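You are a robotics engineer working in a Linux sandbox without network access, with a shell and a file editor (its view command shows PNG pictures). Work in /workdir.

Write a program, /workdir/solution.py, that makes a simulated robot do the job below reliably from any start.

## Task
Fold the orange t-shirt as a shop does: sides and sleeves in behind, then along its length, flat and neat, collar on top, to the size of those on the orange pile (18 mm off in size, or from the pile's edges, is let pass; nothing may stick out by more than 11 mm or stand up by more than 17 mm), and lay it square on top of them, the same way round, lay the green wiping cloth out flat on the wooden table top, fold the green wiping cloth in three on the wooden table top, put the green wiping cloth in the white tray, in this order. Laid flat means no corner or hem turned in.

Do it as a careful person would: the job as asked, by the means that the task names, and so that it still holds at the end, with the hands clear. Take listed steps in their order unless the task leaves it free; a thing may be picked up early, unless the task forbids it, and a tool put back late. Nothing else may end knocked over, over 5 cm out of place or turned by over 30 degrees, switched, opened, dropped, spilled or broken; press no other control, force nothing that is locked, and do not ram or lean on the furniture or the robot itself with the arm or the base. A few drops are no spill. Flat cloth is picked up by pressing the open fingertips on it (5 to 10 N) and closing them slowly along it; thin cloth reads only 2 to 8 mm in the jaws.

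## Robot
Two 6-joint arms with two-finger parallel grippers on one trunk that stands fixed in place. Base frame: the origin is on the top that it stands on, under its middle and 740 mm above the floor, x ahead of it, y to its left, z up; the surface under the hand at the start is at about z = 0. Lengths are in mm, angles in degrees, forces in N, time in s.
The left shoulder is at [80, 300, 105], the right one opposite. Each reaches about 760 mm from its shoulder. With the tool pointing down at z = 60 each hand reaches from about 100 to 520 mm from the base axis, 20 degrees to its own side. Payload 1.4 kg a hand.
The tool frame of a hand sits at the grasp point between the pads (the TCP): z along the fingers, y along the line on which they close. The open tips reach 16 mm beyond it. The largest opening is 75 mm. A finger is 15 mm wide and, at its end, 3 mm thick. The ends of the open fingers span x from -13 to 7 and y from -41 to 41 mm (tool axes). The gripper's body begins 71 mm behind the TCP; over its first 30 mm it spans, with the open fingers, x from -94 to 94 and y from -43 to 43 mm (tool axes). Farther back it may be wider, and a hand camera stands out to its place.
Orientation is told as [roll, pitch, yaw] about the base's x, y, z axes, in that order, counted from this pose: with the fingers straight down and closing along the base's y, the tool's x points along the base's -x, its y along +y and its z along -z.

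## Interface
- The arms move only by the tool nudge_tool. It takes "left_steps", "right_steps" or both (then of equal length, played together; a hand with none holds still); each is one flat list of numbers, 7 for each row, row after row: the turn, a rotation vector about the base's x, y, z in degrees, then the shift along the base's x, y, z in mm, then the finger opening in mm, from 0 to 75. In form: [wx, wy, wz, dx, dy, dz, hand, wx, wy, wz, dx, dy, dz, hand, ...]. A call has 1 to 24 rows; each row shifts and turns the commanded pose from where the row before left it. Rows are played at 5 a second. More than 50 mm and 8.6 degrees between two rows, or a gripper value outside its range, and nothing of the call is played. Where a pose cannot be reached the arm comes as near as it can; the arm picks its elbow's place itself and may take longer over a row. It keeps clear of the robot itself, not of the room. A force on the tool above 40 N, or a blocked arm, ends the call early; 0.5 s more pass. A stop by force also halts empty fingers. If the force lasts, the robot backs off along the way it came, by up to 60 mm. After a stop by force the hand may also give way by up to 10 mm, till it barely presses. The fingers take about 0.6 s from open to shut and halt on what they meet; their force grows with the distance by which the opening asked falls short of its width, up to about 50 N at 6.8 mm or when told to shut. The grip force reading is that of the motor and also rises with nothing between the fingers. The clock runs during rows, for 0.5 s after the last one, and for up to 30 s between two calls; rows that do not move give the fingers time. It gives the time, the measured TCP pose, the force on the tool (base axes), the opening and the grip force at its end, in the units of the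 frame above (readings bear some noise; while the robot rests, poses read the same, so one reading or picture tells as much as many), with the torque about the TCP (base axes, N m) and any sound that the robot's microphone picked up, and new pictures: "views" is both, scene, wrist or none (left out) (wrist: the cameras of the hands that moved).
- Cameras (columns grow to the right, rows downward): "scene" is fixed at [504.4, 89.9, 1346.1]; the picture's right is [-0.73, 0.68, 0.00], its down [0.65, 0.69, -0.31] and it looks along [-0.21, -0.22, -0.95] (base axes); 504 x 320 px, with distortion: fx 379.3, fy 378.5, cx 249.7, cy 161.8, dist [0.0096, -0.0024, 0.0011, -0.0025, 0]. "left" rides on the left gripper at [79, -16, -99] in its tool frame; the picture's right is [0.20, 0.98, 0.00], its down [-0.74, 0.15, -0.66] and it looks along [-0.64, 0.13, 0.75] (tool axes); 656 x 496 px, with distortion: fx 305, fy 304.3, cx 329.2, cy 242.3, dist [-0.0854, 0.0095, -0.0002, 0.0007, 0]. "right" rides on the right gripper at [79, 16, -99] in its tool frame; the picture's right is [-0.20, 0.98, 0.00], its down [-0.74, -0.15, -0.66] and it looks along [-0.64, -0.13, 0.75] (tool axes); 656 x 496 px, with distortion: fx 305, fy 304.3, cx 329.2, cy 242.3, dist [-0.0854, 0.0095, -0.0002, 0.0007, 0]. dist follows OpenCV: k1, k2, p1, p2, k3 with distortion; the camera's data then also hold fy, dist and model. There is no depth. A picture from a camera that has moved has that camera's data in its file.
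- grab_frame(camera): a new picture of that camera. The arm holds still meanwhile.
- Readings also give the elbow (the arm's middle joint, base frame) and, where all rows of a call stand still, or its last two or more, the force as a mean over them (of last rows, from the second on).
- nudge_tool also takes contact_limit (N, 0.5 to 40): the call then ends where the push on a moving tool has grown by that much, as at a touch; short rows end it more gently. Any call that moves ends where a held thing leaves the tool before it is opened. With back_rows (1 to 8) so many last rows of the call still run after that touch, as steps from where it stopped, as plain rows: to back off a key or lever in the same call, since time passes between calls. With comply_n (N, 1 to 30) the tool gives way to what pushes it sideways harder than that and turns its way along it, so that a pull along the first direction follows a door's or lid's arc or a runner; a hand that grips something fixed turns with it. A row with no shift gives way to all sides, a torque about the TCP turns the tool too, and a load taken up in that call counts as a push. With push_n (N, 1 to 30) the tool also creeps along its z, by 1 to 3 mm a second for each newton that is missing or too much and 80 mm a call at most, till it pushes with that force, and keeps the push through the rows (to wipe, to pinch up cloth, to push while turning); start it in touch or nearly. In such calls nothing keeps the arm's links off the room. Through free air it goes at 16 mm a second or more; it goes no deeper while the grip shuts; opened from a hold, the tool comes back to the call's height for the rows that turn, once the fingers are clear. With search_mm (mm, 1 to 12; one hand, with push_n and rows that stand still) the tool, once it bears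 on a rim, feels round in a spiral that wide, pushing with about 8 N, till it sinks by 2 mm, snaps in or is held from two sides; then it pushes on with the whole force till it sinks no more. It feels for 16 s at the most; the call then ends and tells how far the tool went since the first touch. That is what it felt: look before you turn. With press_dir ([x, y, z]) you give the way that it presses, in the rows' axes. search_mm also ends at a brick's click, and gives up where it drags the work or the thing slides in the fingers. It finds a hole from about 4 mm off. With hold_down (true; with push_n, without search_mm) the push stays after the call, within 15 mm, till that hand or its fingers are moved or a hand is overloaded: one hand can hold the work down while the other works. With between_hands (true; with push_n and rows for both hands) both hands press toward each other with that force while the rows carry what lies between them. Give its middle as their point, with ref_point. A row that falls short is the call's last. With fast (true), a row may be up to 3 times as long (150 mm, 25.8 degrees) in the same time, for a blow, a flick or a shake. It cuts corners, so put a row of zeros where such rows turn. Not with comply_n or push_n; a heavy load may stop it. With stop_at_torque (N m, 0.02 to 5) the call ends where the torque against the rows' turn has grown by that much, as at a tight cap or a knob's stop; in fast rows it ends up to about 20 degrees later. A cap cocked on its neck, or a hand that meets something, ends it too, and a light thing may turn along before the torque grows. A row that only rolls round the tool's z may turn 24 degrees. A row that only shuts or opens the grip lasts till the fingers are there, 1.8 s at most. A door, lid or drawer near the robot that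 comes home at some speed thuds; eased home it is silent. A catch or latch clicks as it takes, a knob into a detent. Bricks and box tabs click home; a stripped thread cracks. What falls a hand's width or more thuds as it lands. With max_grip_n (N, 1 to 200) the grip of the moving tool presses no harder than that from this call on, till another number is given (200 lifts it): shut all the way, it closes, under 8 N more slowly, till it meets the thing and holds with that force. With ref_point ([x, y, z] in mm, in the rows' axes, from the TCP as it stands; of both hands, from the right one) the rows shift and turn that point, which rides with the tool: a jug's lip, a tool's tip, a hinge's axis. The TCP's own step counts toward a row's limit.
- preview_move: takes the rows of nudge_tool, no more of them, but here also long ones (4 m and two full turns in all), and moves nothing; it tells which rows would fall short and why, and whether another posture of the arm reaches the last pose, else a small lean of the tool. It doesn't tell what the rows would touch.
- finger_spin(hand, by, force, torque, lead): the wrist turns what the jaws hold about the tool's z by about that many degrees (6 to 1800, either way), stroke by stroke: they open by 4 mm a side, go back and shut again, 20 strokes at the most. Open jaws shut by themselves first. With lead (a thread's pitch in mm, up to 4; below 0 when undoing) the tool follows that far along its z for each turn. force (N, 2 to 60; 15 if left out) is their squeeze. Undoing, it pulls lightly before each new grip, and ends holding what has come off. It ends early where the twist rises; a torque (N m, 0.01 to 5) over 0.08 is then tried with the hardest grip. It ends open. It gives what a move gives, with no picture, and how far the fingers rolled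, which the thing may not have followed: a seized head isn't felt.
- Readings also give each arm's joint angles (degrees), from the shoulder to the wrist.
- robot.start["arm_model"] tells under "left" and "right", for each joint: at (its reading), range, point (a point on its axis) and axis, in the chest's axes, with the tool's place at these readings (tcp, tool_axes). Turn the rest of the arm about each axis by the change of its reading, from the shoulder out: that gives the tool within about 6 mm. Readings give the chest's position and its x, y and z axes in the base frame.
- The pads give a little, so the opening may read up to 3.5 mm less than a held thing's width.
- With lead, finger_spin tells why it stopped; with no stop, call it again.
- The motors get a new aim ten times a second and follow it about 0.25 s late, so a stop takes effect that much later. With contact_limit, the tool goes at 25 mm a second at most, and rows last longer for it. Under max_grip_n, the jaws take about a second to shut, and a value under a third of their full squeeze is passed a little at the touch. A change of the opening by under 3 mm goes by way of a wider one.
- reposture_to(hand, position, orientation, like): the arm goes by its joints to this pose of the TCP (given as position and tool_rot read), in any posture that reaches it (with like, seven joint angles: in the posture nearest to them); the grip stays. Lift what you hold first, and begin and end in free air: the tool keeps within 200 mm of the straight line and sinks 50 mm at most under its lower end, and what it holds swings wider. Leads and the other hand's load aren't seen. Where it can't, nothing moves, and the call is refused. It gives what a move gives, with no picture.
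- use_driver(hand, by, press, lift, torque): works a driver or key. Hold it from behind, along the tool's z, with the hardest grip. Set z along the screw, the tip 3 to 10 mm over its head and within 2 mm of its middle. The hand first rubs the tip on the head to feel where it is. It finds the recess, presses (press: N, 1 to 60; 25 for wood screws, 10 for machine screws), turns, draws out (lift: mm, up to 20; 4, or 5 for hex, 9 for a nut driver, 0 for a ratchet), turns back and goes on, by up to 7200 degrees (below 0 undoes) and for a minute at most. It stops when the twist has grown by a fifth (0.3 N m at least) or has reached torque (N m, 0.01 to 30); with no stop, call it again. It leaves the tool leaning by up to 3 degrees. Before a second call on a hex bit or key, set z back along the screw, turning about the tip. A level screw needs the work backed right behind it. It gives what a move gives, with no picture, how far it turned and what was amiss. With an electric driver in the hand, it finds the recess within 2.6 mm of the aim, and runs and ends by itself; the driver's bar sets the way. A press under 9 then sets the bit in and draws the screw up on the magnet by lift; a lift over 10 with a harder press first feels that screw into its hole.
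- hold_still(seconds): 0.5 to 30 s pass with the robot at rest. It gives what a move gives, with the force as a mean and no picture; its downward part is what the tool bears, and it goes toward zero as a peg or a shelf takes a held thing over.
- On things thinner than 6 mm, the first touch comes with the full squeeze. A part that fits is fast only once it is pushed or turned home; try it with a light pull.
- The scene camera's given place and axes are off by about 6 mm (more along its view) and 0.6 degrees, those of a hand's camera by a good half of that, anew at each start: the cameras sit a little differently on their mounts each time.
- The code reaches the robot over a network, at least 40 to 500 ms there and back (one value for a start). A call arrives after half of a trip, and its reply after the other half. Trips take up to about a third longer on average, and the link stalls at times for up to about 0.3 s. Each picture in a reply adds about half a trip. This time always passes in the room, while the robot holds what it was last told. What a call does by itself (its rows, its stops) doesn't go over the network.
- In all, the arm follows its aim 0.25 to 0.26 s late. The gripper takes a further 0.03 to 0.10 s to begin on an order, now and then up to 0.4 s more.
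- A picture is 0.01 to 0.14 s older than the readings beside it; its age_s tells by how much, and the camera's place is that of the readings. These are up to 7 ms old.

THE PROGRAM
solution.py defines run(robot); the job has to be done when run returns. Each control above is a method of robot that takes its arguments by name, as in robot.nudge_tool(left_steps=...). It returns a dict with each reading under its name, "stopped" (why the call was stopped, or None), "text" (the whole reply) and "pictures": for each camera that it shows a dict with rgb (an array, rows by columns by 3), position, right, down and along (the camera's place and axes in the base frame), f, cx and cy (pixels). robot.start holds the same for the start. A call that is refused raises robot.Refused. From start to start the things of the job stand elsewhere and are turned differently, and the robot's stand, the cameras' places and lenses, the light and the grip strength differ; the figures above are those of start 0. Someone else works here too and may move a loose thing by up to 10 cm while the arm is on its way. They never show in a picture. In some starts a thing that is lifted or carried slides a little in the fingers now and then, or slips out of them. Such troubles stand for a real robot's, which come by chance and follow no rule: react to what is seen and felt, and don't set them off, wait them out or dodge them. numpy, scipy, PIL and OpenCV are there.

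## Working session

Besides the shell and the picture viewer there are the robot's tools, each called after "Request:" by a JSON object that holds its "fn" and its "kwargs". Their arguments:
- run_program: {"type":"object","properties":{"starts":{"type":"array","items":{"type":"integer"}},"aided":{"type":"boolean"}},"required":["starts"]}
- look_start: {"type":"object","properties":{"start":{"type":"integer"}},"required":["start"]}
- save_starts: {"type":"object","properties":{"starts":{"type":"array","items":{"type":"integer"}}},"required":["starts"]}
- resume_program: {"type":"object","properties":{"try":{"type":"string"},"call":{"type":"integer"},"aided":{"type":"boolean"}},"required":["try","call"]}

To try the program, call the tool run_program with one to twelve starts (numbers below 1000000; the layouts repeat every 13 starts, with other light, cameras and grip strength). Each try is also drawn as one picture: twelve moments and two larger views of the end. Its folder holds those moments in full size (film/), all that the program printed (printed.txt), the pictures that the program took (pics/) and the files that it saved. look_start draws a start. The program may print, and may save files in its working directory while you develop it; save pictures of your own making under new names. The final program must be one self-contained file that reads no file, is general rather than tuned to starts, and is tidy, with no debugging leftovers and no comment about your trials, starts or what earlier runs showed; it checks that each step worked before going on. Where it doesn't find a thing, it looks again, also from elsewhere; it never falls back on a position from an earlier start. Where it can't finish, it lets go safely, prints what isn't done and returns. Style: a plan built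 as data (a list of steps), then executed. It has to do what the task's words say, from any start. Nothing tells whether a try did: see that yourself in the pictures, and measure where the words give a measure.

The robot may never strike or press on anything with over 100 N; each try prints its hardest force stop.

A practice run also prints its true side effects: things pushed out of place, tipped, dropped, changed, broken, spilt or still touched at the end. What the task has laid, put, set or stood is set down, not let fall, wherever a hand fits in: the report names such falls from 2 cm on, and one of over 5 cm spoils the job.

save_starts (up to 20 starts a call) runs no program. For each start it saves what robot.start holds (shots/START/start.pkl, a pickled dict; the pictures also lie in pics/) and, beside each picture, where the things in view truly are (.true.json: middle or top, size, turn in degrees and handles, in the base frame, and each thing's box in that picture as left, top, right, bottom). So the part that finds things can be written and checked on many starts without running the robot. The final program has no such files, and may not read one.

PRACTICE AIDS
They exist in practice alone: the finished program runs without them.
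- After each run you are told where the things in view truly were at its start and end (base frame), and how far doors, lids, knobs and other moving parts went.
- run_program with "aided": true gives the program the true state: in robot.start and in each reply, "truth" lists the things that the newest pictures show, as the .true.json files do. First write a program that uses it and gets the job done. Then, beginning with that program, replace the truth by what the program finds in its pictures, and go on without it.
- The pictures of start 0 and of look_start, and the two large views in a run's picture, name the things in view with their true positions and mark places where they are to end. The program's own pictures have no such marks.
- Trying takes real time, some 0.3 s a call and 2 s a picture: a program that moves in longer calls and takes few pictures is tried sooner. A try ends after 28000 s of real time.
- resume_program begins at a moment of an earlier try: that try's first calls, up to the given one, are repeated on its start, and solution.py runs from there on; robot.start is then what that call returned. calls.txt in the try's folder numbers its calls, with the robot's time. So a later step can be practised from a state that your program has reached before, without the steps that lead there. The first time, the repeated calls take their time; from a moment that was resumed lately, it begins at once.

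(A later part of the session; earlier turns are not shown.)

```bash
cd /workdir; cat tools/mock.py tools/build.sh tools/lib.py tools/tops.py tools/seq.py tools/mont.py; grep TRUTH runs/016_start11/log.txt | tail -8; cat shots/1/pics/*scene*.true.json 2>/dev/null | head -60; ls shots/1 shots/1/pics
```

```text
"""kinematic mock: python3 tools/mock.py START ; cloth states are scripted by step name"""
import sys,os,pickle,json,numpy as np,cv2,time
os.makedirs('/tmp/mock',exist_ok=True); os.chdir('/tmp/mock'); os.system('rm -f /tmp/mock/*')
S={}; exec(open('/workdir/solution.py').read(),S); globals().update({k:v for k,v in S.items() if not k.startswith('__')})
n=int(sys.argv[1]); start=pickle.load(open(f'/workdir/shots/{n}/start.pkl','rb')); TT=json.load(open(f'/workdir/shots/{n}/pics/000_scene.true.json'))['things']
T={t['name']:t for t in sorted(TT,key=lambda t:t.get('centre',[0,0,0])[2])}
HALF=np.array([(3,0),(0,30),(-11,60),(1,82),(11,113),(37,170),(88,257),(106,278),(203,222),(197,184),(484,182)],float)
mir=lambda h:np.vstack([h,h[::-1]*[1,-1]]); put=lambda F,p:F.origin+np.array(p,float)@F.axes
neck=np.array(T['orange t-shirt']['neck'][:2]); F0=Frame(neck,0)
STRIP=np.array([(3,0),(-11,60),(8,100),(484,102)],float); box=lambda a,b:[(-a/2,-b/2),(-a/2,b/2),(a/2,b/2),(a/2,-b/2)]
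P=T['folded orange t-shirt']; PF=Frame(P['centre'][:2],P['yaw']-90); W=T['white tray']; WF=Frame(W['centre'][:2],W['yaw'])
gc=np.array(T['green wiping cloth']['centre'][:2])
class World:
    shirt=put(F0,mir(HALF)); green=gc+np.array([(-125,10),(-40,70),(50,60),(85,-35),(20,-105),(-35,-65)]); F=F0; gz=3; sz=3; k=0
w=World()
def render(cam):
    c=Camera(cam); im=np.zeros(c.rgb.shape,np.uint8); im[:]=(170,140,100)
    def poly(p,z,col,z0=None):
        p=np.vstack([np.linspace(a,b,12) for a,b in zip(p,np.roll(p,-1,0))])
        q=c.project(np.column_stack([p,np.full(len(p),z)]))
        if z0 is not None: q=np.vstack([q,c.project(np.column_stack([p,np.full(len(p),z0)]))])
        q=q[q[:,0]>-5000]
        if len(q)>2:
            q=(q*16).astype(np.int32); cv2.fillPoly(im,[cv2.convexHull(q) if z0 is not None else q],col,shift=4)
    poly(put(WF,box(310,180)),25,(190,188,182),0); poly(put(PF,mir(np.array(PILE_OUTLINE,float))),33,(180,90,35),6)
    if w.shirt is not None: poly(w.shirt,w.sz,(200,112,58))
    poly(w.green,w.gz,(50,110,75)); return dict(cam,rgb=cv2.GaussianBlur(im,(0,0),.7))
class Robot:
    class Refused(Exception): pass
    def __init__(s):
        s.start=start; s.r={k:v for k,v in start.items() if k!='pictures'}; s.r['stopped']=None; s.r['text']=''
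        s.arm={d:Arm(d,start) for d in SIDES}; s.tcp={d:np.array(start[d+'_position']) for d in SIDES}; s.w={d:75 for d in SIDES}
        s.R={d:Rotation.from_euler('xyz',start[d+'_tool_rot'],degrees=True).as_matrix()@FINGERS_DOWN for d in SIDES}; s.worst={}
    def out(s):
        for d in SIDES:
            tcp=s.tcp[d].copy(); tcp[2]+=max(0,2-(tcp+s.R[d]@TIP)[2])
            s.r[d+'_position']=tcp; s.r[d+'_tool_rot']=Rotation.from_matrix(s.R[d]@FINGERS_DOWN).as_euler('xyz',degrees=True); s.r[d+'_grip_width']=max(s.w[d],2.5)
        return dict(s.r)
    def nudge_tool(s,left_steps=None,right_steps=None,fast=False,**kw):
        st={d:np.reshape(v,(-1,7)) for d,v in (('left',left_steps),('right',right_steps)) if v}; N=len(next(iter(st.values()))); assert N<=24; msg={}
        was=getattr(s,'pin',False)
        for k in range(N):
            for d,t in st.items():
                r=t[k]; f=3 if fast else 1; assert np.linalg.norm(r[:3])<=8.6*f and np.linalg.norm(r[3:6])<=50*f,(d,k,r)
                s.tcp[d]=s.tcp[d]+r[3:6]; s.R[d]=Rotation.from_rotvec(r[:3],degrees=True).as_matrix()@s.R[d]; s.w[d]=r[6]
                p=Pose(s.tcp[d]+s.R[d]@TIP,s.R[d]); q,m=s.arm[d].solve(p.tip,p.tool)
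                if m<.5 or abs(q[5])>118: msg['limit'+d]=(q.round(),round(m))
                if clearance(p)<12: msg['low'+d]=round(clearance(p))
                pts=p.tcp+HULL@p.tool.T; ins=(np.abs(PF.local(pts[:,:2]))<[125,110]).all(1)
                if ins.any() and pts[ins,2].min()<(72 if w.shirt is None else 45): msg['pile'+d]=round(pts[ins,2].min())
            if pts[:,1].max()>440: msg['wall']=round(pts[:,1].max())
            class G: arms=s.arm
            g=spatial.distance.cdist(*[Rig.skeleton(G,d,Pose(s.tcp[d]+s.R[d]@TIP,s.R[d])) for d in SIDES]).min()
            if g<125: msg['gap']=min(round(g),msg.get('gap',999))
        if msg: S['log']('   !!',msg)
        s.r['clock']+=N*.2+.7
        s.pin=any(v<1 for v in s.w.values()) and (was or (step[0] not in('swing_strip','draw_near') and any(s.w[d]<1 and s.tcp[d][2]<25 for d in SIDES)))
        if s.pin: s.held={d:s.tcp[d].copy() for d in SIDES}; script(s,'hold')
        elif was: script(s,'free')
        if step[0] in('swing_strip','draw_near') and N>8 and not fast: script(s,'free')
        return s.out()
    def reposture_to(s,**kw): return s.out()
    def grab_frame(s,camera):
        cam=dict(start['pictures'][camera]); r=s.out()
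        if camera in SIDES:
            g=1 if camera=='right' else -1; R=s.R[camera]
            cam['position']=r[camera+'_position']+R@[79,16*g,-99]; cam['right']=R@[-0.2028*g,0.9792,0]; cam['down']=R@[-0.7390,-0.1531*g,-0.6561]; cam['along']=R@[-0.6425,-0.1331*g,0.7547]
        r['pictures']={camera:render(cam)}; return r
step=['']
for name in ('fold_side','swing_strip','fold_length','turn_round','draw_near','stack','open_up','spread','dump','fold_third','into_tray'):
    def wrapf(f):
        def g(*a,**k): step[0]=f.__name__; step[1:]=[a,k]; S['log']('>>',f.__name__); return f(*a,**k)
        g.__name__=f.__name__; return g
    if name in S: S[name]=wrapf(S[name])
def script(r,ev):
    st=step[0]; job=step[1][1] if len(step)>1 and len(step[1])>1 else None
    if st=='fold_side' and ev=='hold' and r.tcp['right'][2]>25:
        w.shirt=put(F0,np.vstack([STRIP,(HALF if step[2].get('sign',1)>0 else STRIP)[::-1]*[1,-1]]))
    if st=='open_up' and ev=='hold' and r.w['left']>1 and r.tcp['right'][1]<-440 and r.tcp['right'][0]>300 and r.tcp['right'][2]<40:
        w.green=np.array([(330,-490),(270,-290),(320,-150 if w.k==0 else -80),(390,-270)]); w.k+=1
    if ev!='free' or (st=='swing_strip' and r.w['right']>1): return
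    if st=='swing_strip' and not hasattr(w,'sw'):
        w.sw=1; G=S['strip_goal'](step[1][0],job,495,203); w.F=Frame(G.place(11,0),G.heading); w.k=0; w.shirt=put(w.F,mir(STRIP)); w.sz=9
    if st=='fold_length': w.shirt=put(Frame(w.F.place(365,0),w.F.heading),box(244,212)); w.sz=13
    if st=='turn_round': w.shirt=put(Frame((462,min(-172,P['centre'][1]-297)),step[2].get('final',384)-7),box(244,212))
    if st=='draw_near': w.shirt=put(Frame((385,min(-190,P['centre'][1]-310)),9),box(244,212))
    if st=='dump': w.shirt=None
    if st=='stack': w.shirt=put(PF,box(244,212)); w.sz=54
    if st=='open_up' and r.tcp['left'][1]<100: w.green=put(MAT,[(130,150),(130,-298),(-75,-164),(-16,-74),(-75,16)])
    if st=='spread':
        w.m=getattr(w,'m',0)+1
        w.green=put(MAT,[(-175,-122),(-175,70),(-130,122),(200,122),(200,-122)]) if w.m==1 else put(Frame(MAT.place(65,-15),12),box(375,245))
    if st=='fold_third':
        w.j=getattr(w,'j',0)+1; w.green=put(Frame(MAT.place(62,0),12),box(252,245)) if w.j==1 else put(Frame(MAT.place(0,0),12),box(128,245))
    if st=='into_tray': w.green=put(WF,box(245,128))
r=Robot(); t=time.process_time(); S['run'](r); print('clock',r.r['clock'],'cpu',time.process_time()-t)
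#!/bin/bash
# usage: build.sh files...  (concatenates src parts into solution.py)
cd /workdir/src; cat "$@" > ../solution.py; python3 -m py_compile ../solution.py && echo built; rm -rf ../__pycache__; date
import sys,pickle,json,glob,os
for _f in ('a_kin','b_cam','c_rig','d_see'): exec(open(f'/workdir/src/{_f}.py').read())
from PIL import Image
np.set_printoptions(precision=1,suppress=True,linewidth=200)
def raw(f):
    d=json.load(open(f[:-4]+'.json')); d['rgb']=np.array(Image.open(f).convert('RGB')); return d
def load(f): return Picture(raw(f))
def pics(run,cam): return sorted(glob.glob(f'/workdir/runs/{run}/pics/*_{cam}.png'))
def shot(i): return pickle.load(open(f'/workdir/shots/{i}/start.pkl','rb'))
def true(i): return json.load(open(f'/workdir/shots/{i}/pics/000_scene.true.json'))['things']
def tip_of(pic,side):
    # tool pose from the nominal camera mount
    s=1 if side=='right' else -1
    M=Rotation.from_matrix(np.column_stack([[-0.2028*s,0.9792,0],[-0.7390,-0.1531*s,-0.6561],[-0.6425,-0.1331*s,0.7547]])).as_matrix()
    tool=pic.axes@M.T; return pic.position-tool@np.array([79,16*s,-99])+tool@TIP, tool
def sheet(ims,cols,out='/workdir/v/a.png'):
    h=max(i.shape[0] for i in ims); w=max(i.shape[1] for i in ims)
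    W=np.zeros((h*((len(ims)+cols-1)//cols),w*cols,3),np.uint8)
    for k,i in enumerate(ims): W[h*(k//cols):h*(k//cols)+i.shape[0],w*(k%cols):w*(k%cols)+i.shape[1]]=i
    Image.fromarray(W).save(out)
HALF=np.array([(3,0),(0,30),(-11,60),(1,82),(11,113),(37,170),(88,257),(106,278),(203,222),(197,184),(484,182)],float)
def true_patch(T):
    C=np.array(T['own_corners'])[:,:2]; n=np.array(T['neck'][:2])
    ax=unit((C[0]+C[1])/2-n); R=np.array([ax,[-ax[1],ax[0]]]).T
    poly=np.vstack([HALF,HALF[::-1]*[1,-1]])@R.T+n
    m=np.zeros(TABLE.shape,np.uint8); cv2.fillPoly(m,[np.round(TABLE.to_cells(poly)*16).astype(np.int32)],1,shift=4)
    return Patch(m>0)
import sys,glob
from PIL import Image, ImageDraw
# usage: tops.py width x0,x1,y0,y1 run... ; one row per run
w=int(sys.argv[1]); x0,x1,y0,y1=map(float,sys.argv[2].split(','))
rows=[sorted(glob.glob(r if '*' in r else r+'/top_*.png')) for r in sys.argv[3:]]
box=[int(v/1.5) for v in (450-y1,760-x1,450-y0,760-x0)]
h=int(w*(box[3]-box[1])/(box[2]-box[0]))
W=Image.new('RGB',(w*max(map(len,rows)),h*len(rows)))
for i,r in enumerate(rows):
    for j,f in enumerate(r):
        im=Image.open(f).crop(box).resize((w,h),Image.LANCZOS)
        ImageDraw.Draw(im).text((3,3),f.split('/')[-2][4:]+' '+f.split('/')[-1][4:-4],fill=(0,0,255)); W.paste(im,(w*j,h*i))
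W.save('/workdir/v/a.png')
import sys,glob
from PIL import Image, ImageDraw
# usage: seq.py width cols x0,x1,y0,y1 pattern... ; all files in a grid
w=int(sys.argv[1]); cols=int(sys.argv[2]); x0,x1,y0,y1=map(float,sys.argv[3].split(','))
box=[int(v/1.5) for v in (450-y1,760-x1,450-y0,760-x0)]
h=int(w*(box[3]-box[1])/(box[2]-box[0]))
cells=[]
for r in sys.argv[4:]:
    fs=sorted(glob.glob(r)); cells+=fs+[None]*(-len(fs)%cols)
W=Image.new('RGB',(w*cols,h*(len(cells)//cols)))
for k,f in enumerate(cells):
    if f:
        im=Image.open(f).crop(box).resize((w,h),Image.LANCZOS)
        ImageDraw.Draw(im).text((3,3),f.split('/')[-2][9:]+' '+f.split('/')[-1][4:-4],fill=(0,0,255)); W.paste(im,(w*(k%cols),h*(k//cols)))
W.save('/workdir/v/a.png'); print(W.size)
import sys
from PIL import Image, ImageDraw
def mont(files,out,cols=3,w=500):
    import os
    if os.path.exists(out): os.remove(out)
    files=[f for f in files if os.path.exists(f)]
    ims=[Image.open(f).convert('RGB') for f in files]
    h=max(int(w*i.size[1]/i.size[0]) for i in ims)
    W=Image.new('RGB',(w*cols,h*((len(ims)+cols-1)//cols)))
    for k,(f,i) in enumerate(zip(files,ims)):
        i=i.resize((w,int(w*i.size[1]/i.size[0])),Image.LANCZOS)
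        ImageDraw.Draw(i).text((4,4),f.split('/')[-1][:-4],fill=(0,0,255))
        W.paste(i,(w*(k%cols),h*(k//cols)))
    W.save(out)
if __name__=='__main__':
    mont(sys.argv[3:],'/workdir/v/a.png',int(sys.argv[1]),int(sys.argv[2]))
TRUTH 130 180.0 {'centre': [345.0, -204.0, 1.0], 'top_z': 17.0, 'own_corners': [[147.0, -93.0, 1.0], [169.0, -317.0, 1.0], [543.0, -320.0, 1.0], [514.0, -85.0, 1.0]], 'lies_open': 0.98}
TRUTH 155 215.7 {'centre': [470.0, -175.0, 2.0], 'top_z': 28.0, 'own_corners': [[271.0, -69.0, 1.0], [298.0, -298.0, 1.0], [672.0, -280.0, 1.0], [603.0, -83.0, 1.0]], 'lies_open': 0.95}
TRUTH 180 248.5 {'centre': [359.0, -203.0, 2.0], 'top_z': 18.0, 'own_corners': [[148.0, -122.0, 4.0], [208.0, -333.0, 1.0], [571.0, -285.0, 1.0], [498.0, -82.0, 1.0]], 'lies_open': 0.98}
TRUTH 203 281.8 {'centre': [345.0, -215.0, 4.0], 'top_z': 30.0, 'own_corners': [[191.0, -135.0, 1.0], [230.0, -362.0, 7.0], [555.0, -293.0, 1.0], [488.0, -69.0, 1.0]], 'lies_open': 0.9}
TRUTH 204 281.8 {'centre': [345.0, -215.0, 4.0], 'top_z': 30.0, 'own_corners': [[191.0, -135.0, 1.0], [230.0, -362.0, 7.0], [555.0, -293.0, 1.0], [488.0, -69.0, 1.0]], 'lies_open': 0.9}
TRUTH 221 303.7 {'centre': [385.0, -206.0, 3.0], 'top_z': 17.0, 'own_corners': [[321.0, -98.0, 4.0], [403.0, -318.0, 4.0], [545.0, -296.0, 1.0], [478.0, -71.0, 1.0]], 'lies_open': 0.62}
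TRUTH 238 325.7 {'centre': [345.0, -212.0, 6.0], 'top_z': 27.0, 'own_corners': [[314.0, -94.0, 4.0], [404.0, -313.0, 4.0], [320.0, -347.0, 18.0], [277.0, -148.0, 27.0]], 'lies_open': 0.31}
TRUTH 269 368.5 {'centre': [277.0, 177.0, 15.0], 'top_z': 47.0, 'own_corners': [[278.0, 284.0, 11.0], [305.0, 79.0, 24.0], [282.0, 100.0, 7.0], [224.0, 270.0, 24.0]], 'lies_open': 0.24}
{"time_s": 0.0, "things": [{"name": "orange t-shirt", "centre": [441.0, -249.0, 2.0], "corners": [[314.0, 26.0, 3.0], [314.0, -524.0, 3.0], [701.0, -431.0, 3.0], [701.0, -67.0, 2.0]], "top_z": 7.0, "own_corners": [[701.0, -67.0, 2.0], [701.0, -431.0, 3.0], [314.0, -524.0, 3.0], [314.0, 26.0, 3.0]], "lies_open": 1.0, "neck": [217.0, -249.0, 2.0], "box": [116, 146, 287, 306]}, {"name": "green wiping cloth", "centre": [142.0, -624.0, 16.0], "corners": [[15.0, -573.0, 1.0], [146.0, -738.0, 1.0], [263.0, -610.0, 15.0], [74.0, -541.0, 1.0]], "top_z": 49.0, "own_corners": [[146.0, -738.0, 1.0], [97.0, -679.0, 1.0], [15.0, -573.0, 1.0], [222.0, -669.0, 1.0]], "lies_open": 0.29, "box": [161, 82, 212, 125]}, {"name": "wooden table top", "top": [340.0, -159.0, 0.0], "size": [1192.0, 790.0], "yaw": 90.0}, {"name": "wiper tray", "top": [258.0, 216.0, 4.0], "size": [304.0, 174.0], "yaw": -89.0}, {"name": "white tray", "centre": [258.0, 216.0, 13.0], "size": [310.0, 180.0, 25.0], "yaw": -89.0, "tilt": 0, "foot_top_z": [0.0, 25.0], "box": [291, 204, 385, 298]}, {"name": "folded orange t-shirt", "centre": [523.0, 164.0, 31.0], "size": [215.0, 244.0, 21.0], "yaw": 100.0, "tilt": 0, "foot_top_z": [21.0, 41.0], "box": [245, 259, 325, 325]}, {"name": "folded orange t-shirt", "centre": [520.0, 165.0, 10.0], "size": [215.0, 244.0, 21.0], "yaw": 97.0, "tilt": 0, "foot_top_z": [-2.0, 22.0], "box": [246, 292, 325, 325]}]}shots/1:
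pics
start.pkl

shots/1/pics:
000_left.json
000_left.png
000_left.true.json
000_right.json
000_right.png
000_right.true.json
000_scene.json
000_scene.png
000_scene.true.json
```

```bash
cd /workdir; cat runs/016_start11/log.txt | cut -c1-260 | tail -90
```

```text
edge left [283.3 -88.7] [281.7 -87.7] head -128 lean 3.0 normal 142
reg right [ 308.3 -279.4   49.6] pred [  0.1 -12.3] [ -0.5 -14.8  -2.2   0.1   0.2  -1.3] 1.0
edge right [ 306.6 -292.6] [ 309.3 -297.1] head -21 lean 0.0 normal -111
160 press    t=222.8 |l [279.8 -68.2   0.4] err[ 6.3 -5.1 11.4] rot[-1.  -1.5  0.1] F[ 0.4 -2.9  5.7] w45.7 |r [ 310.2 -280.7    2.1] err[1.5 0.7 6.3] rot[ 0.5 -0.7 -0.1] F[-0.9 -0.9  5.5] w46.2 
163 shut     t=226.1 |l [289.3 -77.8   0.6] err[-0.8 -1.8 16.6] rot[-1.  -1.3 -0.4] F[-2.3  2.6  4.5] w1.8 |r [ 312.4 -266.8    1.3] err[-3.9 -6.1  7.6] rot[-0.4  0.1  0.3] F[-2.3 -1.7  6. ] w2.5 
166 held     t=228.2 |l [298.4 -84.5  15.2] err[-0.8 -1.   1.8] rot[-0.5  0.  -0.1] F[-1.1  2.7 -0.6] w1.8 |r [ 317.1 -261.     8.6] err[-1.9 -2.9 -2.6] rot[-0.4  0.4 -0. ] F[ 1.  -0.2 -0.4] w2.5 
167 carry    t=231.8 |l [603.4 -64.8 392.3] err[-3.1 -0.4  4.3] rot[ 0.5 -0.5 -0.3] F[ 0.6 -0.3  1. ] w1.4 |r [ 634.4 -234.2  389.9] err[-5.6  2.6  1.9] rot[-0.6 -0.2 -0.1] F[-1.9  0.8 -1. ] w2.6 
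168 carry    t=232.8 |l [604.3 -60.4 386.5] err[-0.9 -2.8 -1.5] rot[ 0.4  0.1 -0.2] F[-3.6  1.6 -2. ] w1.4 |r [ 639.3 -240.9  386.5] err[-2.   2.9 -1.5] rot[ 0.   0.1 -0.1] F[-1.2 -0.3 -1.9] w2.6 
taut 190 184
169 carry    t=233.9 |l [607.7 -59.  376.2] err[  3.5  -6.5 -11.8] rot[ 0.8  1.1 -0.4] F[-0.7  0.2 -0.2] w1.4 |r [ 641.5 -248.9  390.4] err[-1.5  3.5  2.4] rot[ 0.2 -0.3 -0.1] F[-2.8  0.7 -2.7] w2.6 
taut 204 194
170 carry    t=235.0 |l [607.7 -58.4 376.5] err[  3.3  -5.8 -11.5] rot[ 0.7  1.1 -0.3] F[ 1.6 -2.1  1.3] w1.4 |r [ 642.6 -258.6  388.9] err[-3.2  7.7  0.9] rot[ 0.4 -0.3  0.6] F[-3.1  1.  -1.8] w2.8 
taut 218 204
171 carry    t=236.0 |l [605.8 -61.7 376.5] err[  1.3  -8.9 -11.5] rot[ 0.6  1.  -1.1] F[ 0.6 -2.2  0.6] w1.4 |r [ 647.2 -265.3  384. ] err[-1.5 14.9 -4. ] rot[0.7 0.8 1.9] F[3.8 2.2 2.8] w2.8 
taut 232 208
175 carry    t=242.7 |l [ 188.3 -126.4   23.4] err[ 5.1 -6.8 -3.5] rot[-1.3 -0.5 -0.4] F[ 1.  -4.3  0.7] w1.4 |r [ 222.4 -324.4   30.9] err[-1.9  7.2  3.9] rot[1.  0.4 0.1] F[ 2.   1.5 -1.1] w2.5 
178 free     t=246.4 |l [155.1 -98.   74.4] err[ 1.8  1.5 -7.6] rot[ 1.   0.6 -0.3] F[ 0.   0.5 -1.9] w21.6 |r [ 204.2 -359.7   78.6] err[-0.   1.8 -3.4] rot[ 0.5  0.2 -0.1] F[-0.1  0.9 -0.8] w21.6 
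TRUTH 180 248.5 {'centre': [359.0, -203.0, 2.0], 'top_z': 18.0, 'own_corners': [[148.0, -122.0, 4.0], [208.0, -333.0, 1.0], [571.0, -285.0, 1.0], [498.0, -82.0, 1.0]], 'lies_open': 0.98}
green [ 353.3 -212.1] 93572.0 [([510.0, -84.0], 113, 0.0), ([474.0, -69.0], 141, 0.0), ([149.0, -132.0], 111, 0.74), ([190.0, -346.0], 128, 0.0), ([561.0, -290.0], 111, 0.68)]
flat? [ 355.  -210.6] 11 382 250 1.002 [18.9  7.7  7.  31.7]
pair [ 148.9 -132.2] [ 190.2 -346. ] 247.0 1.9 83.40533611273783
181 above    t=252.4 |l [ 166.5 -116.9   46.4] err[ 4.1  2.  -0.6] rot[-0.1 -0.3  0.5] F[-0.3  1.  -0.8] w45.6 |r [ 203.1 -323.    44.1] err[ 0.1 -1.4 -0.1] rot[ 0.6  0.1 -1.1] F[-0.6 -0.7  0.2] w46.7 
reg left [ 166.5 -116.9   46.4] pred [  1.9 -20.7] [  4.1 -18.5  -4.    0.6  -0.1  -2. ] 0.99
edge left [ 161.2 -138.9] [ 190.4 -123.9] head -100 lean 3.0 normal 170
reg right [ 203.1 -323.    44.1] pred [  1.4 -16.3] [ -5.6 -10.9  -1.6   0.1   0.1  -1.1] 1.0
edge right [ 200.5 -336.5] [ 223.2 -347.5] head 83 lean 0.0 normal -187
185 press    t=255.6 |l [ 188.7 -106.8    1.8] err[ 2.7 -3.9 12.3] rot[-1.1 -0.9  0. ] F[-0.8  0.1  4.8] w45.6 |r [ 229.6 -336.1    1.9] err[ 6.7 -1.   5.5] rot[-0.6 -1.5 -0.3] F[-0.1  1.6  8.7] w46.3 
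188 shut     t=259.0 |l [ 202.  -110.3    1.9] err[-5.6 -4.5 16.8] rot[-1.8 -0.7 -0.2] F[-2.2  2.5  5. ] w1.9 |r [ 234.8 -338.     1.1] err[-9.1 -1.2  6.3] rot[-0.6  1.4 -0.4] F[-3.1  2.4 10.8] w2.6 
191 held     t=261.2 |l [ 210.1 -111.7   13.8] err[-1.9 -2.   0.6] rot[-0.3  0.   0.1] F[-0.7  2.7 -0.7] w1.9 |r [ 247.2 -338.2    8.9] err[-7.3  1.5 -1.7] rot[ 0.7  1.2 -0.2] F[-0.9  0.  -0.5] w2.3 
192 carry    t=264.8 |l [596.2 -54.7 379.1] err[-6.5 -3.6 -8.9] rot[ 0.6  1.4 -0.8] F[ 1.1 -2.3  1.6] w1.9 |r [ 643.3 -275.5  389.2] err[-4.1  5.4  1.2] rot[0.3 0.2 1.1] F[1.5 0.6 1.5] w2.7 
193 carry    t=266.1 |l [564.8 -65.8 367.8] err[  3.9  -7.2 -20.2] rot[ 1.2  1.2 -0.9] F[ 0.8 -0.2 -1.9] w1.9 |r [ 610.9 -290.   380.3] err[ 2.7 12.1 -7.7] rot[0.9 0.8 1.5] F[-3.2  1.3 -3.2] w2.7 
taut 248 229
194 carry    t=267.3 |l [519.3 -77.6 378.3] err[  3.4 -11.   -9.7] rot[ 0.1 -0.1 -1.6] F[ 3.6 -3.7  2.9] w1.9 |r [ 568.9 -305.1  386.2] err[ 3.  18.8 -1.8] rot[ 1.4 -0.2  2.4] F[1.3 2.2 2.7] w2.7 
taut 262 233
198 carry    t=274.4 |l [ 188.4 -125.5   22.2] err[ 2.9 -3.8 -5. ] rot[-0.4 -0.2  0.1] F[ 1.6 -3.3  0.7] w1.9 |r [ 231.6 -357.4   28.5] err[0.  0.8 1.2] rot[1.1 0.5 0.3] F[1.6 0.  0.7] w2.6 
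201 free     t=278.1 |l [ 156.1 -101.1   73. ] err[ 0.4  0.5 -9.2] rot[ 1.2  0.6 -0.2] F[ 0.4 -0.5 -0.9] w21.9 |r [ 211.2 -386.4   78.7] err[-0.2  1.7 -3.5] rot[0.6 0.5 0. ] F[-0.1  0.2 -1.8] w21.7 
SETBACK the green cloth does not lie flat
TRUTH 203 281.8 {'centre': [345.0, -215.0, 4.0], 'top_z': 30.0, 'own_corners': [[191.0, -135.0, 1.0], [230.0, -362.0, 7.0], [555.0, -293.0, 1.0], [488.0, -69.0, 1.0]], 'lies_open': 0.9}
green [ 354.  -219.7] 86212.0 [([472.0, -66.0], 138, 0.0), ([167.0, -142.0], 128, 0.01), ([216.0, -379.0], 89, 1.0), ([544.0, -298.0], 111, 0.73)]
STEP fold_third {'way': -1} call 203
TRUTH 204 281.8 {'centre': [345.0, -215.0, 4.0], 'top_z': 30.0, 'own_corners': [[191.0, -135.0, 1.0], [230.0, -362.0, 7.0], [555.0, -293.0, 1.0], [488.0, -69.0, 1.0]], 'lies_open': 0.9}
green [ 354.  -219.7] 86208.0 [([472.0, -66.0], 137, 0.0), ([167.0, -140.0], 123, 0.06), ([216.0, -378.0], 92, 1.0), ([543.0, -300.0], 112, 0.66)]
cloth [ 354.  -219.3] 13 348 250
205 above    t=285.1 |l [ 163.4 -117.4   41.6] err[-5.2  5.9 -5.6] rot[-0.  -0.4 -0.1] F[-1.5  4.4 -1.2] w46.0 |r [ 224.6 -359.3   48.5] err[-0.5 -4.3  4.1] rot[-0.3 -0.8  0.2] F[ 1.3 -1.2  0.4] w45.4 
reg left [ 163.4 -117.4   41.6] pred [  3.4 -19.1] [  2.6 -15.7  -3.3   0.1  -0.2  -2.3] 1.0
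edge left [ 168.7 -142.9] None head -76 lean 3.0 normal 194
reg right [ 224.6 -359.3   48.5] pred [ -3.1 -12.2] [-5.3 -8.9 -1.9  0.1 -0.  -0.6] 0.99
edge right [ 219.  -367.5] [ 234.  -372.7] head -75 lean 0.0 normal 195
209 press    t=288.4 |l [ 170.2 -126.6    2.7] err[ 0.  -2.7 13.8] rot[-1.6 -0.6 -0.1] F[0.5 0.1 8.6] w45.6 |r [ 240.8 -364.3    3.6] err[ 3.3 -1.   6.8] rot[ 0.2 -1.1  0.3] F[ 0.4 -1.3  6.7] w45.5 
212 shut     t=291.8 |l [ 183.6 -124.2    2.9] err[-8.2 -6.6 18.1] rot[-2.1  0.3 -0.3] F[-2.2  1.1  6.6] w3.3 |r [ 248.4 -358.8    2.3] err[-9.9 -0.6  7.3] rot[0.2 1.3 0.9] F[-2.9 -1.6  8.5] w2.7 
215 held     t=294.4 |l [ 188.3 -120.6    6.4] err[-3.1  0.4 -6.8] rot[ 0.5  0.5 -0.3] F[-0.3 -1.8  0. ] w2.1 |r [ 258.3 -358.     8.7] err[-6.3 -0.7 -2. ] rot[-0.3  1.1  0.4] F[-2.3  0.  -1.3] w2.7 
216 carry    t=298.4 |l [338.2 -89.5  22.6] err[ 0.2 -1.3  2.8] rot[-0.3 -1.1  0. ] F[-1.5 -0.1 -0.2] w2.1 |r [ 383.1 -330.5   20.3] err[-1.7 -0.1  2.5] rot[ 0.1 -0.5  0.3] F[-2.8  0.3 -0.6] w2.7 
219 free     t=301.7 |l [386.3 -78.1  60.8] err[ -1.4  -1.2 -14. ] rot[1.1 1.2 0. ] F[-0.7  0.7 -1.2] w20.2 |r [ 433.1 -322.8   69.8] err[-1.4 -3.6 -3. ] rot[-0.1  0.7  0. ] F[0.7 0.2 0.2] w20.4 
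STEP fold_third {'way': 1} call 219
TRUTH 221 303.7 {'centre': [385.0, -206.0, 3.0], 'top_z': 17.0, 'own_corners': [[321.0, -98.0, 4.0], [403.0, -318.0, 4.0], [545.0, -296.0, 1.0], [478.0, -71.0, 1.0]], 'lies_open': 0.62}
green [ 398.9 -211. ] 58668.0 [([462.0, -68.0], 140, 0.0), ([270.0, -109.0], 104, 1.0), ([314.0, -355.0], 104, 1.0), ([535.0, -300.0], 115, 0.4)]
cloth [ 398.8 -209.8] 13 237 252
222 above    t=306.7 |l [468.9 -56.5  43.7] err[-4.3  4.8 -5.4] rot[0.6 0.5 0.5] F[-4.3  3.2 -2.2] w46.2 |r [ 529.9 -283.6   41.9] err[-1.4  9.9 -6.1] rot[0.2 0.2 1.1] F[-2.1  0.8 -0.7] w46.3 
reg left [468.9 -56.5  43.7] pred [  3.6 -12.8] [ 0.6 -9.8 -5.2 -0.1  0.1 -0.2] 1.0
edge left [478.4 -72.3] [471.5 -87.8] head -42 lean 24.0 normal 48
reg right [ 529.9 -283.6   41.9] pred [-3.5 -5.5] [ -6.1 -11.3  -0.7  -0.3   1.4  -0.7] 1.0
edge right [ 530.6 -298.5] [ 525.  -295.5] head -75 lean 0.0 normal 15
226 press    t=310.1 |l [465.5 -79.4   5.2] err[ 11.6 -10.6  26.8] rot[-3.4 -3.4 -0.4] F[ 0.8 -0.9  6.8] w46.1 |r [ 526.  -287.     2.2] err[ 5.1  3.3 14.9] rot[ 0.8 -2.   0.3] F[-0.2  0.4  7.1] w46.4 
229 shut     t=313.5 |l [457.6 -87.9   3.4] err[22.1 -6.  32. ] rot[-3.2 -5.1  0.3] F[-1.2  2.5  5.7] w2.3 |r [ 514.7 -289.9    2.6] err[17.8  7.1 18.8] rot[ 1.5 -4.7  0.1] F[3.4 0.9 6.9] w4.8 
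232 held     t=316.4 |l [456.2 -95.9  13.6] err[ 2.6  1.6 -1.6] rot[ 0.3 -0.4 -0. ] F[-2.   2.  -0.7] w2.3 |r [ 502.4 -289.2    7. ] err[-3.6  1.8 -6.3] rot[0.4 0.9 0.1] F[-0.4 -0.2 -0.1] w2.3 
233 carry    t=320.6 |l [ 313.1 -131.8   13.3] err[ 1.9 -1.5 -6.8] rot[-0.   0.5  0.4] F[ 0.3 -1.5  0.3] w2.3 |r [ 361.4 -325.    18.9] err[-0.9 -0.9  1.4] rot[-0.4  0.4 -0.2] F[0.  1.9 0.7] w1.8 
236 free     t=323.7 |l [ 263.  -141.2   71. ] err[ 1.5  0.5 -4.1] rot[ 0.2  0.4 -0.2] F[ 1.2  3.  -1.8] w20.6 |r [ 311.8 -336.5   68.7] err[-0.8 -0.9 -3.8] rot[ 0.2  1.1 -0.4] F[ 0.   0.3 -1.9] w20.2 
STEP into_tray {} call 236
TRUTH 238 325.7 {'centre': [345.0, -212.0, 6.0], 'top_z': 27.0, 'own_corners': [[314.0, -94.0, 4.0], [404.0, -313.0, 4.0], [320.0, -347.0, 18.0], [277.0, -148.0, 27.0]], 'lies_open': 0.31}
green [ 336.3 -225.9] 28232.0 [([346.0, -87.0], 110, 0.87), ([268.0, -106.0], 104, 0.77), ([266.0, -168.0], 138, 0.0), ([314.0, -355.0], 110, 0.76), ([416.0, -332.0], 99, 1.0)]
cloth [ 331.4 -221.1] 14 121 255
241 survey   t=331.0 |l [315.  324.9  82.5] err[ 6.  -2.7  5.5] rot[-0.1 -0.9 -0. ] F[-1.3 -0.3 -0.4] w70.0 |r [308.1 134.7  83.3] err[ 0.2 -1.1  3.1] rot[0.  0.1 0.3] F[-0.8 -3.9 -1. ] w70.5 
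block [284.2 221.4   0.7] [{'name': 'white tray', 'centre': [290.0, 226.0, 13.0], 'size': [310.0, 180.0, 25.0], 'yaw': 90.0, 'tilt': 0, 'foot_top_z': [0.0, 25.0]}]
reg left [315.  324.9  82.5] pred [  5.4 -13.5] [ 5.2 -1.6 -0.4  0.4  0.4 -1. ] 0.64
reg right [308.1 134.7  83.3] pred [  7.6 -20.6] [  7.8 -29.8  -0.7  -0.4   0.3   0.9] 0.61
245 above    t=335.9 |l [352.9 -78.   51.7] err[5.9 1.5 3.8] rot[-0.3 -0.7  0.4] F[-2.9  4.  -0.7] w47.6 |r [ 412.4 -311.3   54.2] err[1.  1.6 7.9] rot[-0.4 -0.8  0.9] F[-0.1  0.2 -0.2] w48.2 
reg left [352.9 -78.   51.7] pred [  2.1 -14.1] [  4.3 -21.7  -8.4   0.5  -0.9  -1.7] 0.95
edge left [351.1 -94.5] [ 348.1 -111.3] head -76 lean 6.0 normal 14
reg right [ 412.4 -311.3   54.2] pred [ -3.4 -10.1] [ -8.  -12.5  -4.6  -0.4  -0.1  -0.2] 0.93
edge right [ 409.9 -322.5] [ 408.5 -327.6] head -79 lean 0.0 normal 11
249 press    t=339.2 |l [343.8 -90.    5.8] err[10.2 -1.6 18.6] rot[-1.4 -1.6 -0. ] F[ 1.1 -0.7  5.3] w47.3 |r [ 409.8 -317.4    2.9] err[ 3.2  1.1 10.5] rot[ 0.2 -1.5  0.2] F[0.9 1.  5.8] w48.2 
252 shut     t=343.1 |l [332.2 -95.5   5.6] err[22.7 -3.  22.7] rot[-2.4 -4.6 -0.1] F[2.6 0.5 7.3] w3.8 |r [ 395.9 -315.1    4.1] err[14.3  8.7 13.6] rot[ 2.3 -3.1  0.2] F[2.  1.6 7.8] w4.6 
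255 held     t=345.4 |l [324.1 -95.8  10.2] err[ 5.5  0.  -3.5] rot[-0.3 -0.8 -0.4] F[ 0.7 -1.8  0.4] w3.8 |r [ 390.7 -314.3    9.1] err[-0.4  5.9 -2.7] rot[1.4 0.4 0.3] F[0.1 1.2 0.4] w4.6 
jaws {'left': array([ 17.6, 105.5]), 'right': array([  22.1, -124.5])} hang 80
257 carry    t=352.4 |l [ 279.9 -133.8  125.8] err[  8.1 -25.9  -3.6] rot[-4.9 -1.4 -0.8] F[ 0.6 -3.1 -0.1] w3.8 |r [ 336.5 -317.1  123.3] err[-7.9 15.1 -6.1] rot[ 3.8  2.6 -0.5] F[ 0.5  3.6 -0.1] w4.1 
261 carry    t=357.4 |l [210.9 305.6 124.9] err[  5.9 -14.   -1.9] rot[-3.  -1.  -0.5] F[-0.9 -2.4  0. ] w3.7 |r [212.1 130.8 133.9] err[ 2.3 12.9  4.2] rot[ 4.7 -0.   0.9] F[-0.5 -0.7 -1.5] w4.1 
262 carry    t=360.1 |l [293.7 310.2  19.6] err[ -1.7 -10.6   0.6] rot[-2.7 -0.  -0. ] F[-2.8 -2.2  2.2] w4.0 |r [295.9 136.4  31. ] err[-4.2 17.4  9.1] rot[ 4.2 -0.4  0.5] F[-3.8 -1.9 -1.6] w4.1 
263 carry    t=361.1 |l [295.8 313.   18.4] err[ -1.3 -18.3  -0.6] rot[-4.5  0.1 -0.5] F[-2.3 -5.8  2.9] w4.1 |r [299.9 136.1  28.3] err[-4.5 32.1  6.4] rot[ 6.5 -0.4  0.9] F[2.9 8.2 1.3] w4.1 
267 free     t=365.5 |l [313.  329.1  67.7] err[-0.1 -2.4 -6.2] rot[-0.6  0.8 -0. ] F[-1.3  0.  -0.8] w20.1 |r [319.9 103.4  80.5] err[-0.4 -0.8  3.6] rot[ 0.6 -0.2  0.2] F[ 0.2 -0.7 -0.7] w20.1 
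TRUTH 269 368.5 {'centre': [277.0, 177.0, 15.0], 'top_z': 47.0, 'own_corners': [[278.0, 284.0, 11.0], [305.0, 79.0, 24.0], [282.0, 100.0, 7.0], [224.0, 270.0, 24.0]], 'lies_open': 0.24}
```

```bash
cd /workdir; python3 tools/mont.py 4 420 runs/016_start{1,2,3,5,7,10}/w_*_land.png; grep -h -A3 "^jaws" runs/016_start{1,5,10}/log.txt | cut -c1-250 | head -24
```

```text
jaws {'left': array([30. , 77.3]), 'right': array([ 37.5, -68.1])} 2.081316772720683 72.68110923920443
 61 carry    t=73.6 |l [611.  -70.   40.6] err[-1.2 -2.8  9.7] rot[-0.6 -0.9 -0.9] F[-5.2  2.6 -0.2] w2.6 |r [ 665.2 -201.2   39.9] err[-0.6 -1.9 11.1] rot[-0.3 -0.3 -0. ] F[0.7 0.2 1.3] w2.7 
 62 carry    t=74.5 |l [621.6 -70.6  52.3] err[ 2.6 -6.7 21.4] rot[-1.7 -2.5 -0.8] F[-4.5  1.5  0.6] w2.6 |r [ 664.7 -199.4   37.8] err[-1.7 -2.   9.1] rot[-0.2  0.  -0. ] F[-0.9 -1.   1.4] w2.7 
clear [77, 69]
--
jaws {'left': array([97.5, 74.1]), 'right': array([110.7, -75.3])} hang 224
103 carry    t=133.0 |l [ 371.8 -141.7  294.1] err[  3.6   1.7 -15.5] rot[2.  1.2 0.3] F[-1.9  2.2 -3.1] w3.1 |r [ 464.6 -263.3  303.7] err[ 3.3  1.5 -5.9] rot[-0.1  1.2  0.3] F[-2.5 -0.3 -2.1] w3.8 
107 carry    t=136.8 |l [331.3 226.3 303.2] err[ 2.  -0.9 -4.7] rot[0.2 0.5 0.2] F[-0.3 -1.4 -0.2] w3.1 |r [363.4  80.8 311.4] err[-0.8 -2.3  0.8] rot[-0.6  0.1  0.1] F[ 0.8 -0.3  1.4] w3.8 
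108 carry    t=140.8 |l [579.4 262.6  70.3] err[-6.1  0.   0.6] rot[-0.1  0.8  0.1] F[-3.2 -0.5 -0.9] w3.1 |r [615.2 119.8  77.5] err[-5.2  1.2  4.4] rot[-0.2  0.8  0.1] F[ 0.1 -0.7  0.8] w3.8 
--
jaws {'left': array([30., 75.]), 'right': array([ 34.7, -68.3])} -0.6121913005987807 71.6578885106478
 61 carry    t=83.0 |l [617.2 -63.   38. ] err[-2.6 -4.1  7. ] rot[-0.2 -0.4 -0.7] F[ 0.1 -1.1  0.5] w2.5 |r [ 670.  -195.6   35.9] err[ 1.6 -2.8  7.1] rot[-0.3 -0.5 -0.1] F[3.  0.1 0.6] w3.4 
 62 carry    t=83.8 |l [624.2 -60.5  37.5] err[-2.7 -6.1  6.4] rot[-0.7 -0.5 -0.6] F[-4.1  1.5  1.2] w2.5 |r [ 670.5 -193.8   30.3] err[ 3.7 -3.8  1.5] rot[-0.2 -0.4 -0.1] F[ 3.  -1.6  1.3] w3.4 
clear [64, 60]
--
jaws {'left': array([92.5, 83.1]), 'right': array([ 90.7, -83.1])} hang 212
146 carry    t=213.3 |l [347.5 -94.  287.8] err[ 0.8  1.  -9.7] rot[ 1.   1.1 -0.1] F[-0.3  1.7 -3.1] w0.8 |r [ 334.4 -261.   291.1] err[-3.1  2.  -6.5] rot[0.1 1.9 0.3] F[ 0.1 -0.7 -1.5] w6.3 
150 carry    t=217.1 |l [366.4 187.5 295.2] err[ 6.  -4.1 -1.1] rot[-0.   0.2 -0.1] F[-1.6 -0.9 -2.1] w0.8 |r [425.4  42.2 293.2] err[ 5.7 -2.3 -5.5] rot[-0.9  0.5 -0.6] F[-1.  -0.8 -1.2] w6.3 
151 carry    t=221.1 |l [591.2 265.7  75.2] err[-3.4 -2.8  5.5] rot[-0.3 -0.   0.3] F[ 2.8 -1.4  0.5] w0.8 |r [648.6 123.6  84.7] err[-5.2  2.3  2.2] rot[-0.3  1.1  0.3] F[-4.8 -2.5 -1.2] w6.2 
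--
jaws {'left': array([30. , 73.8]), 'right': array([ 32.1, -55.5])} -0.23935823625086527 64.64206370734408
 61 carry    t=82.9 |l [618.3 -40.6  41.2] err[-0.8 -2.  10.3] rot[-0.3 -0.6 -0.3] F[-4.4  1.6  0.3] w3.8 |r [ 666.6 -155.7   40.1] err[-1.6  0.5 11.5] rot[ 0.1 -0.5  0.3] F[2.5 1.  1.7] w3.1 
 62 carry    t=83.8 |l [625.8 -38.4  40.4] err[ 0.7 -2.5  9.5] rot[-0.5 -0.9 -0.1] F[-3.7  0.6 -0.2] w3.8 |r [ 666.2 -155.8   34. ] err[-3.6  0.9  5.3] rot[0.3 0.  0.3] F[-4.6  0.   0.3] w3.1 
clear [72, 61]
```

View /workdir/v/a.png

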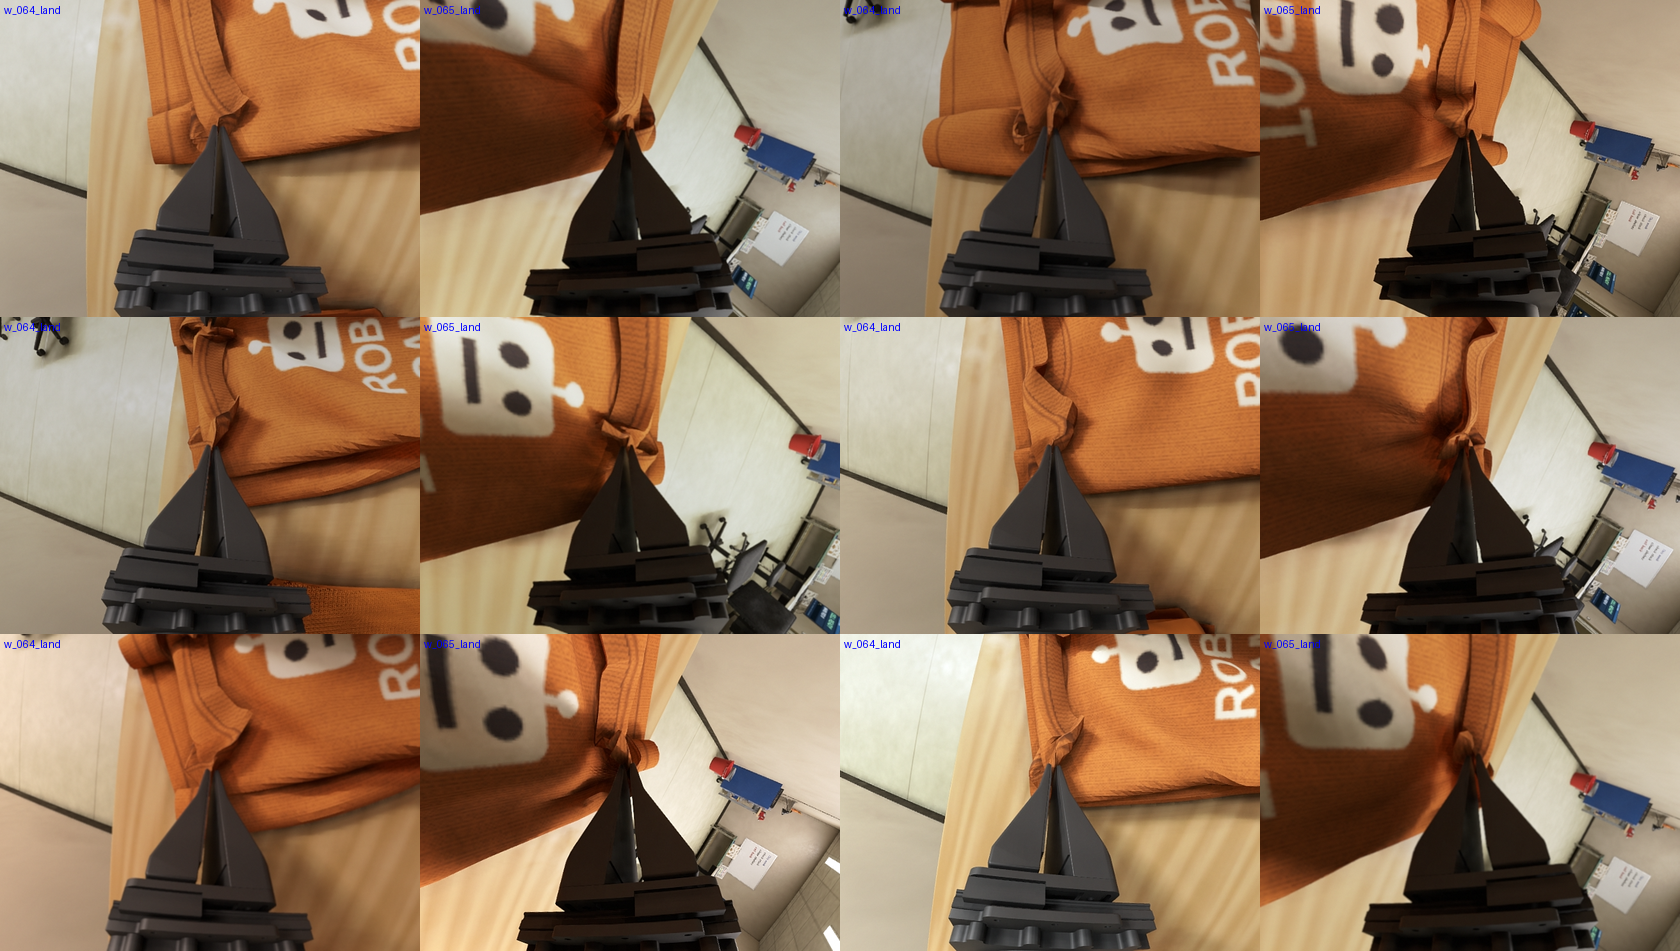

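```bash
cd /workdir; python3 tools/seq.py 170 11 60,760,-620,80 'runs/016_start0/top_*_s.png' 'runs/016_start4/top_*_s.png' 'runs/016_start6/top_*_s.png' 'runs/016_start8/top_*_s.png' 'runs/016_start9/top_*_s.png'; grep -c . runs/016_start0/log.txt
```

```text
(1870, 1690)
132
```

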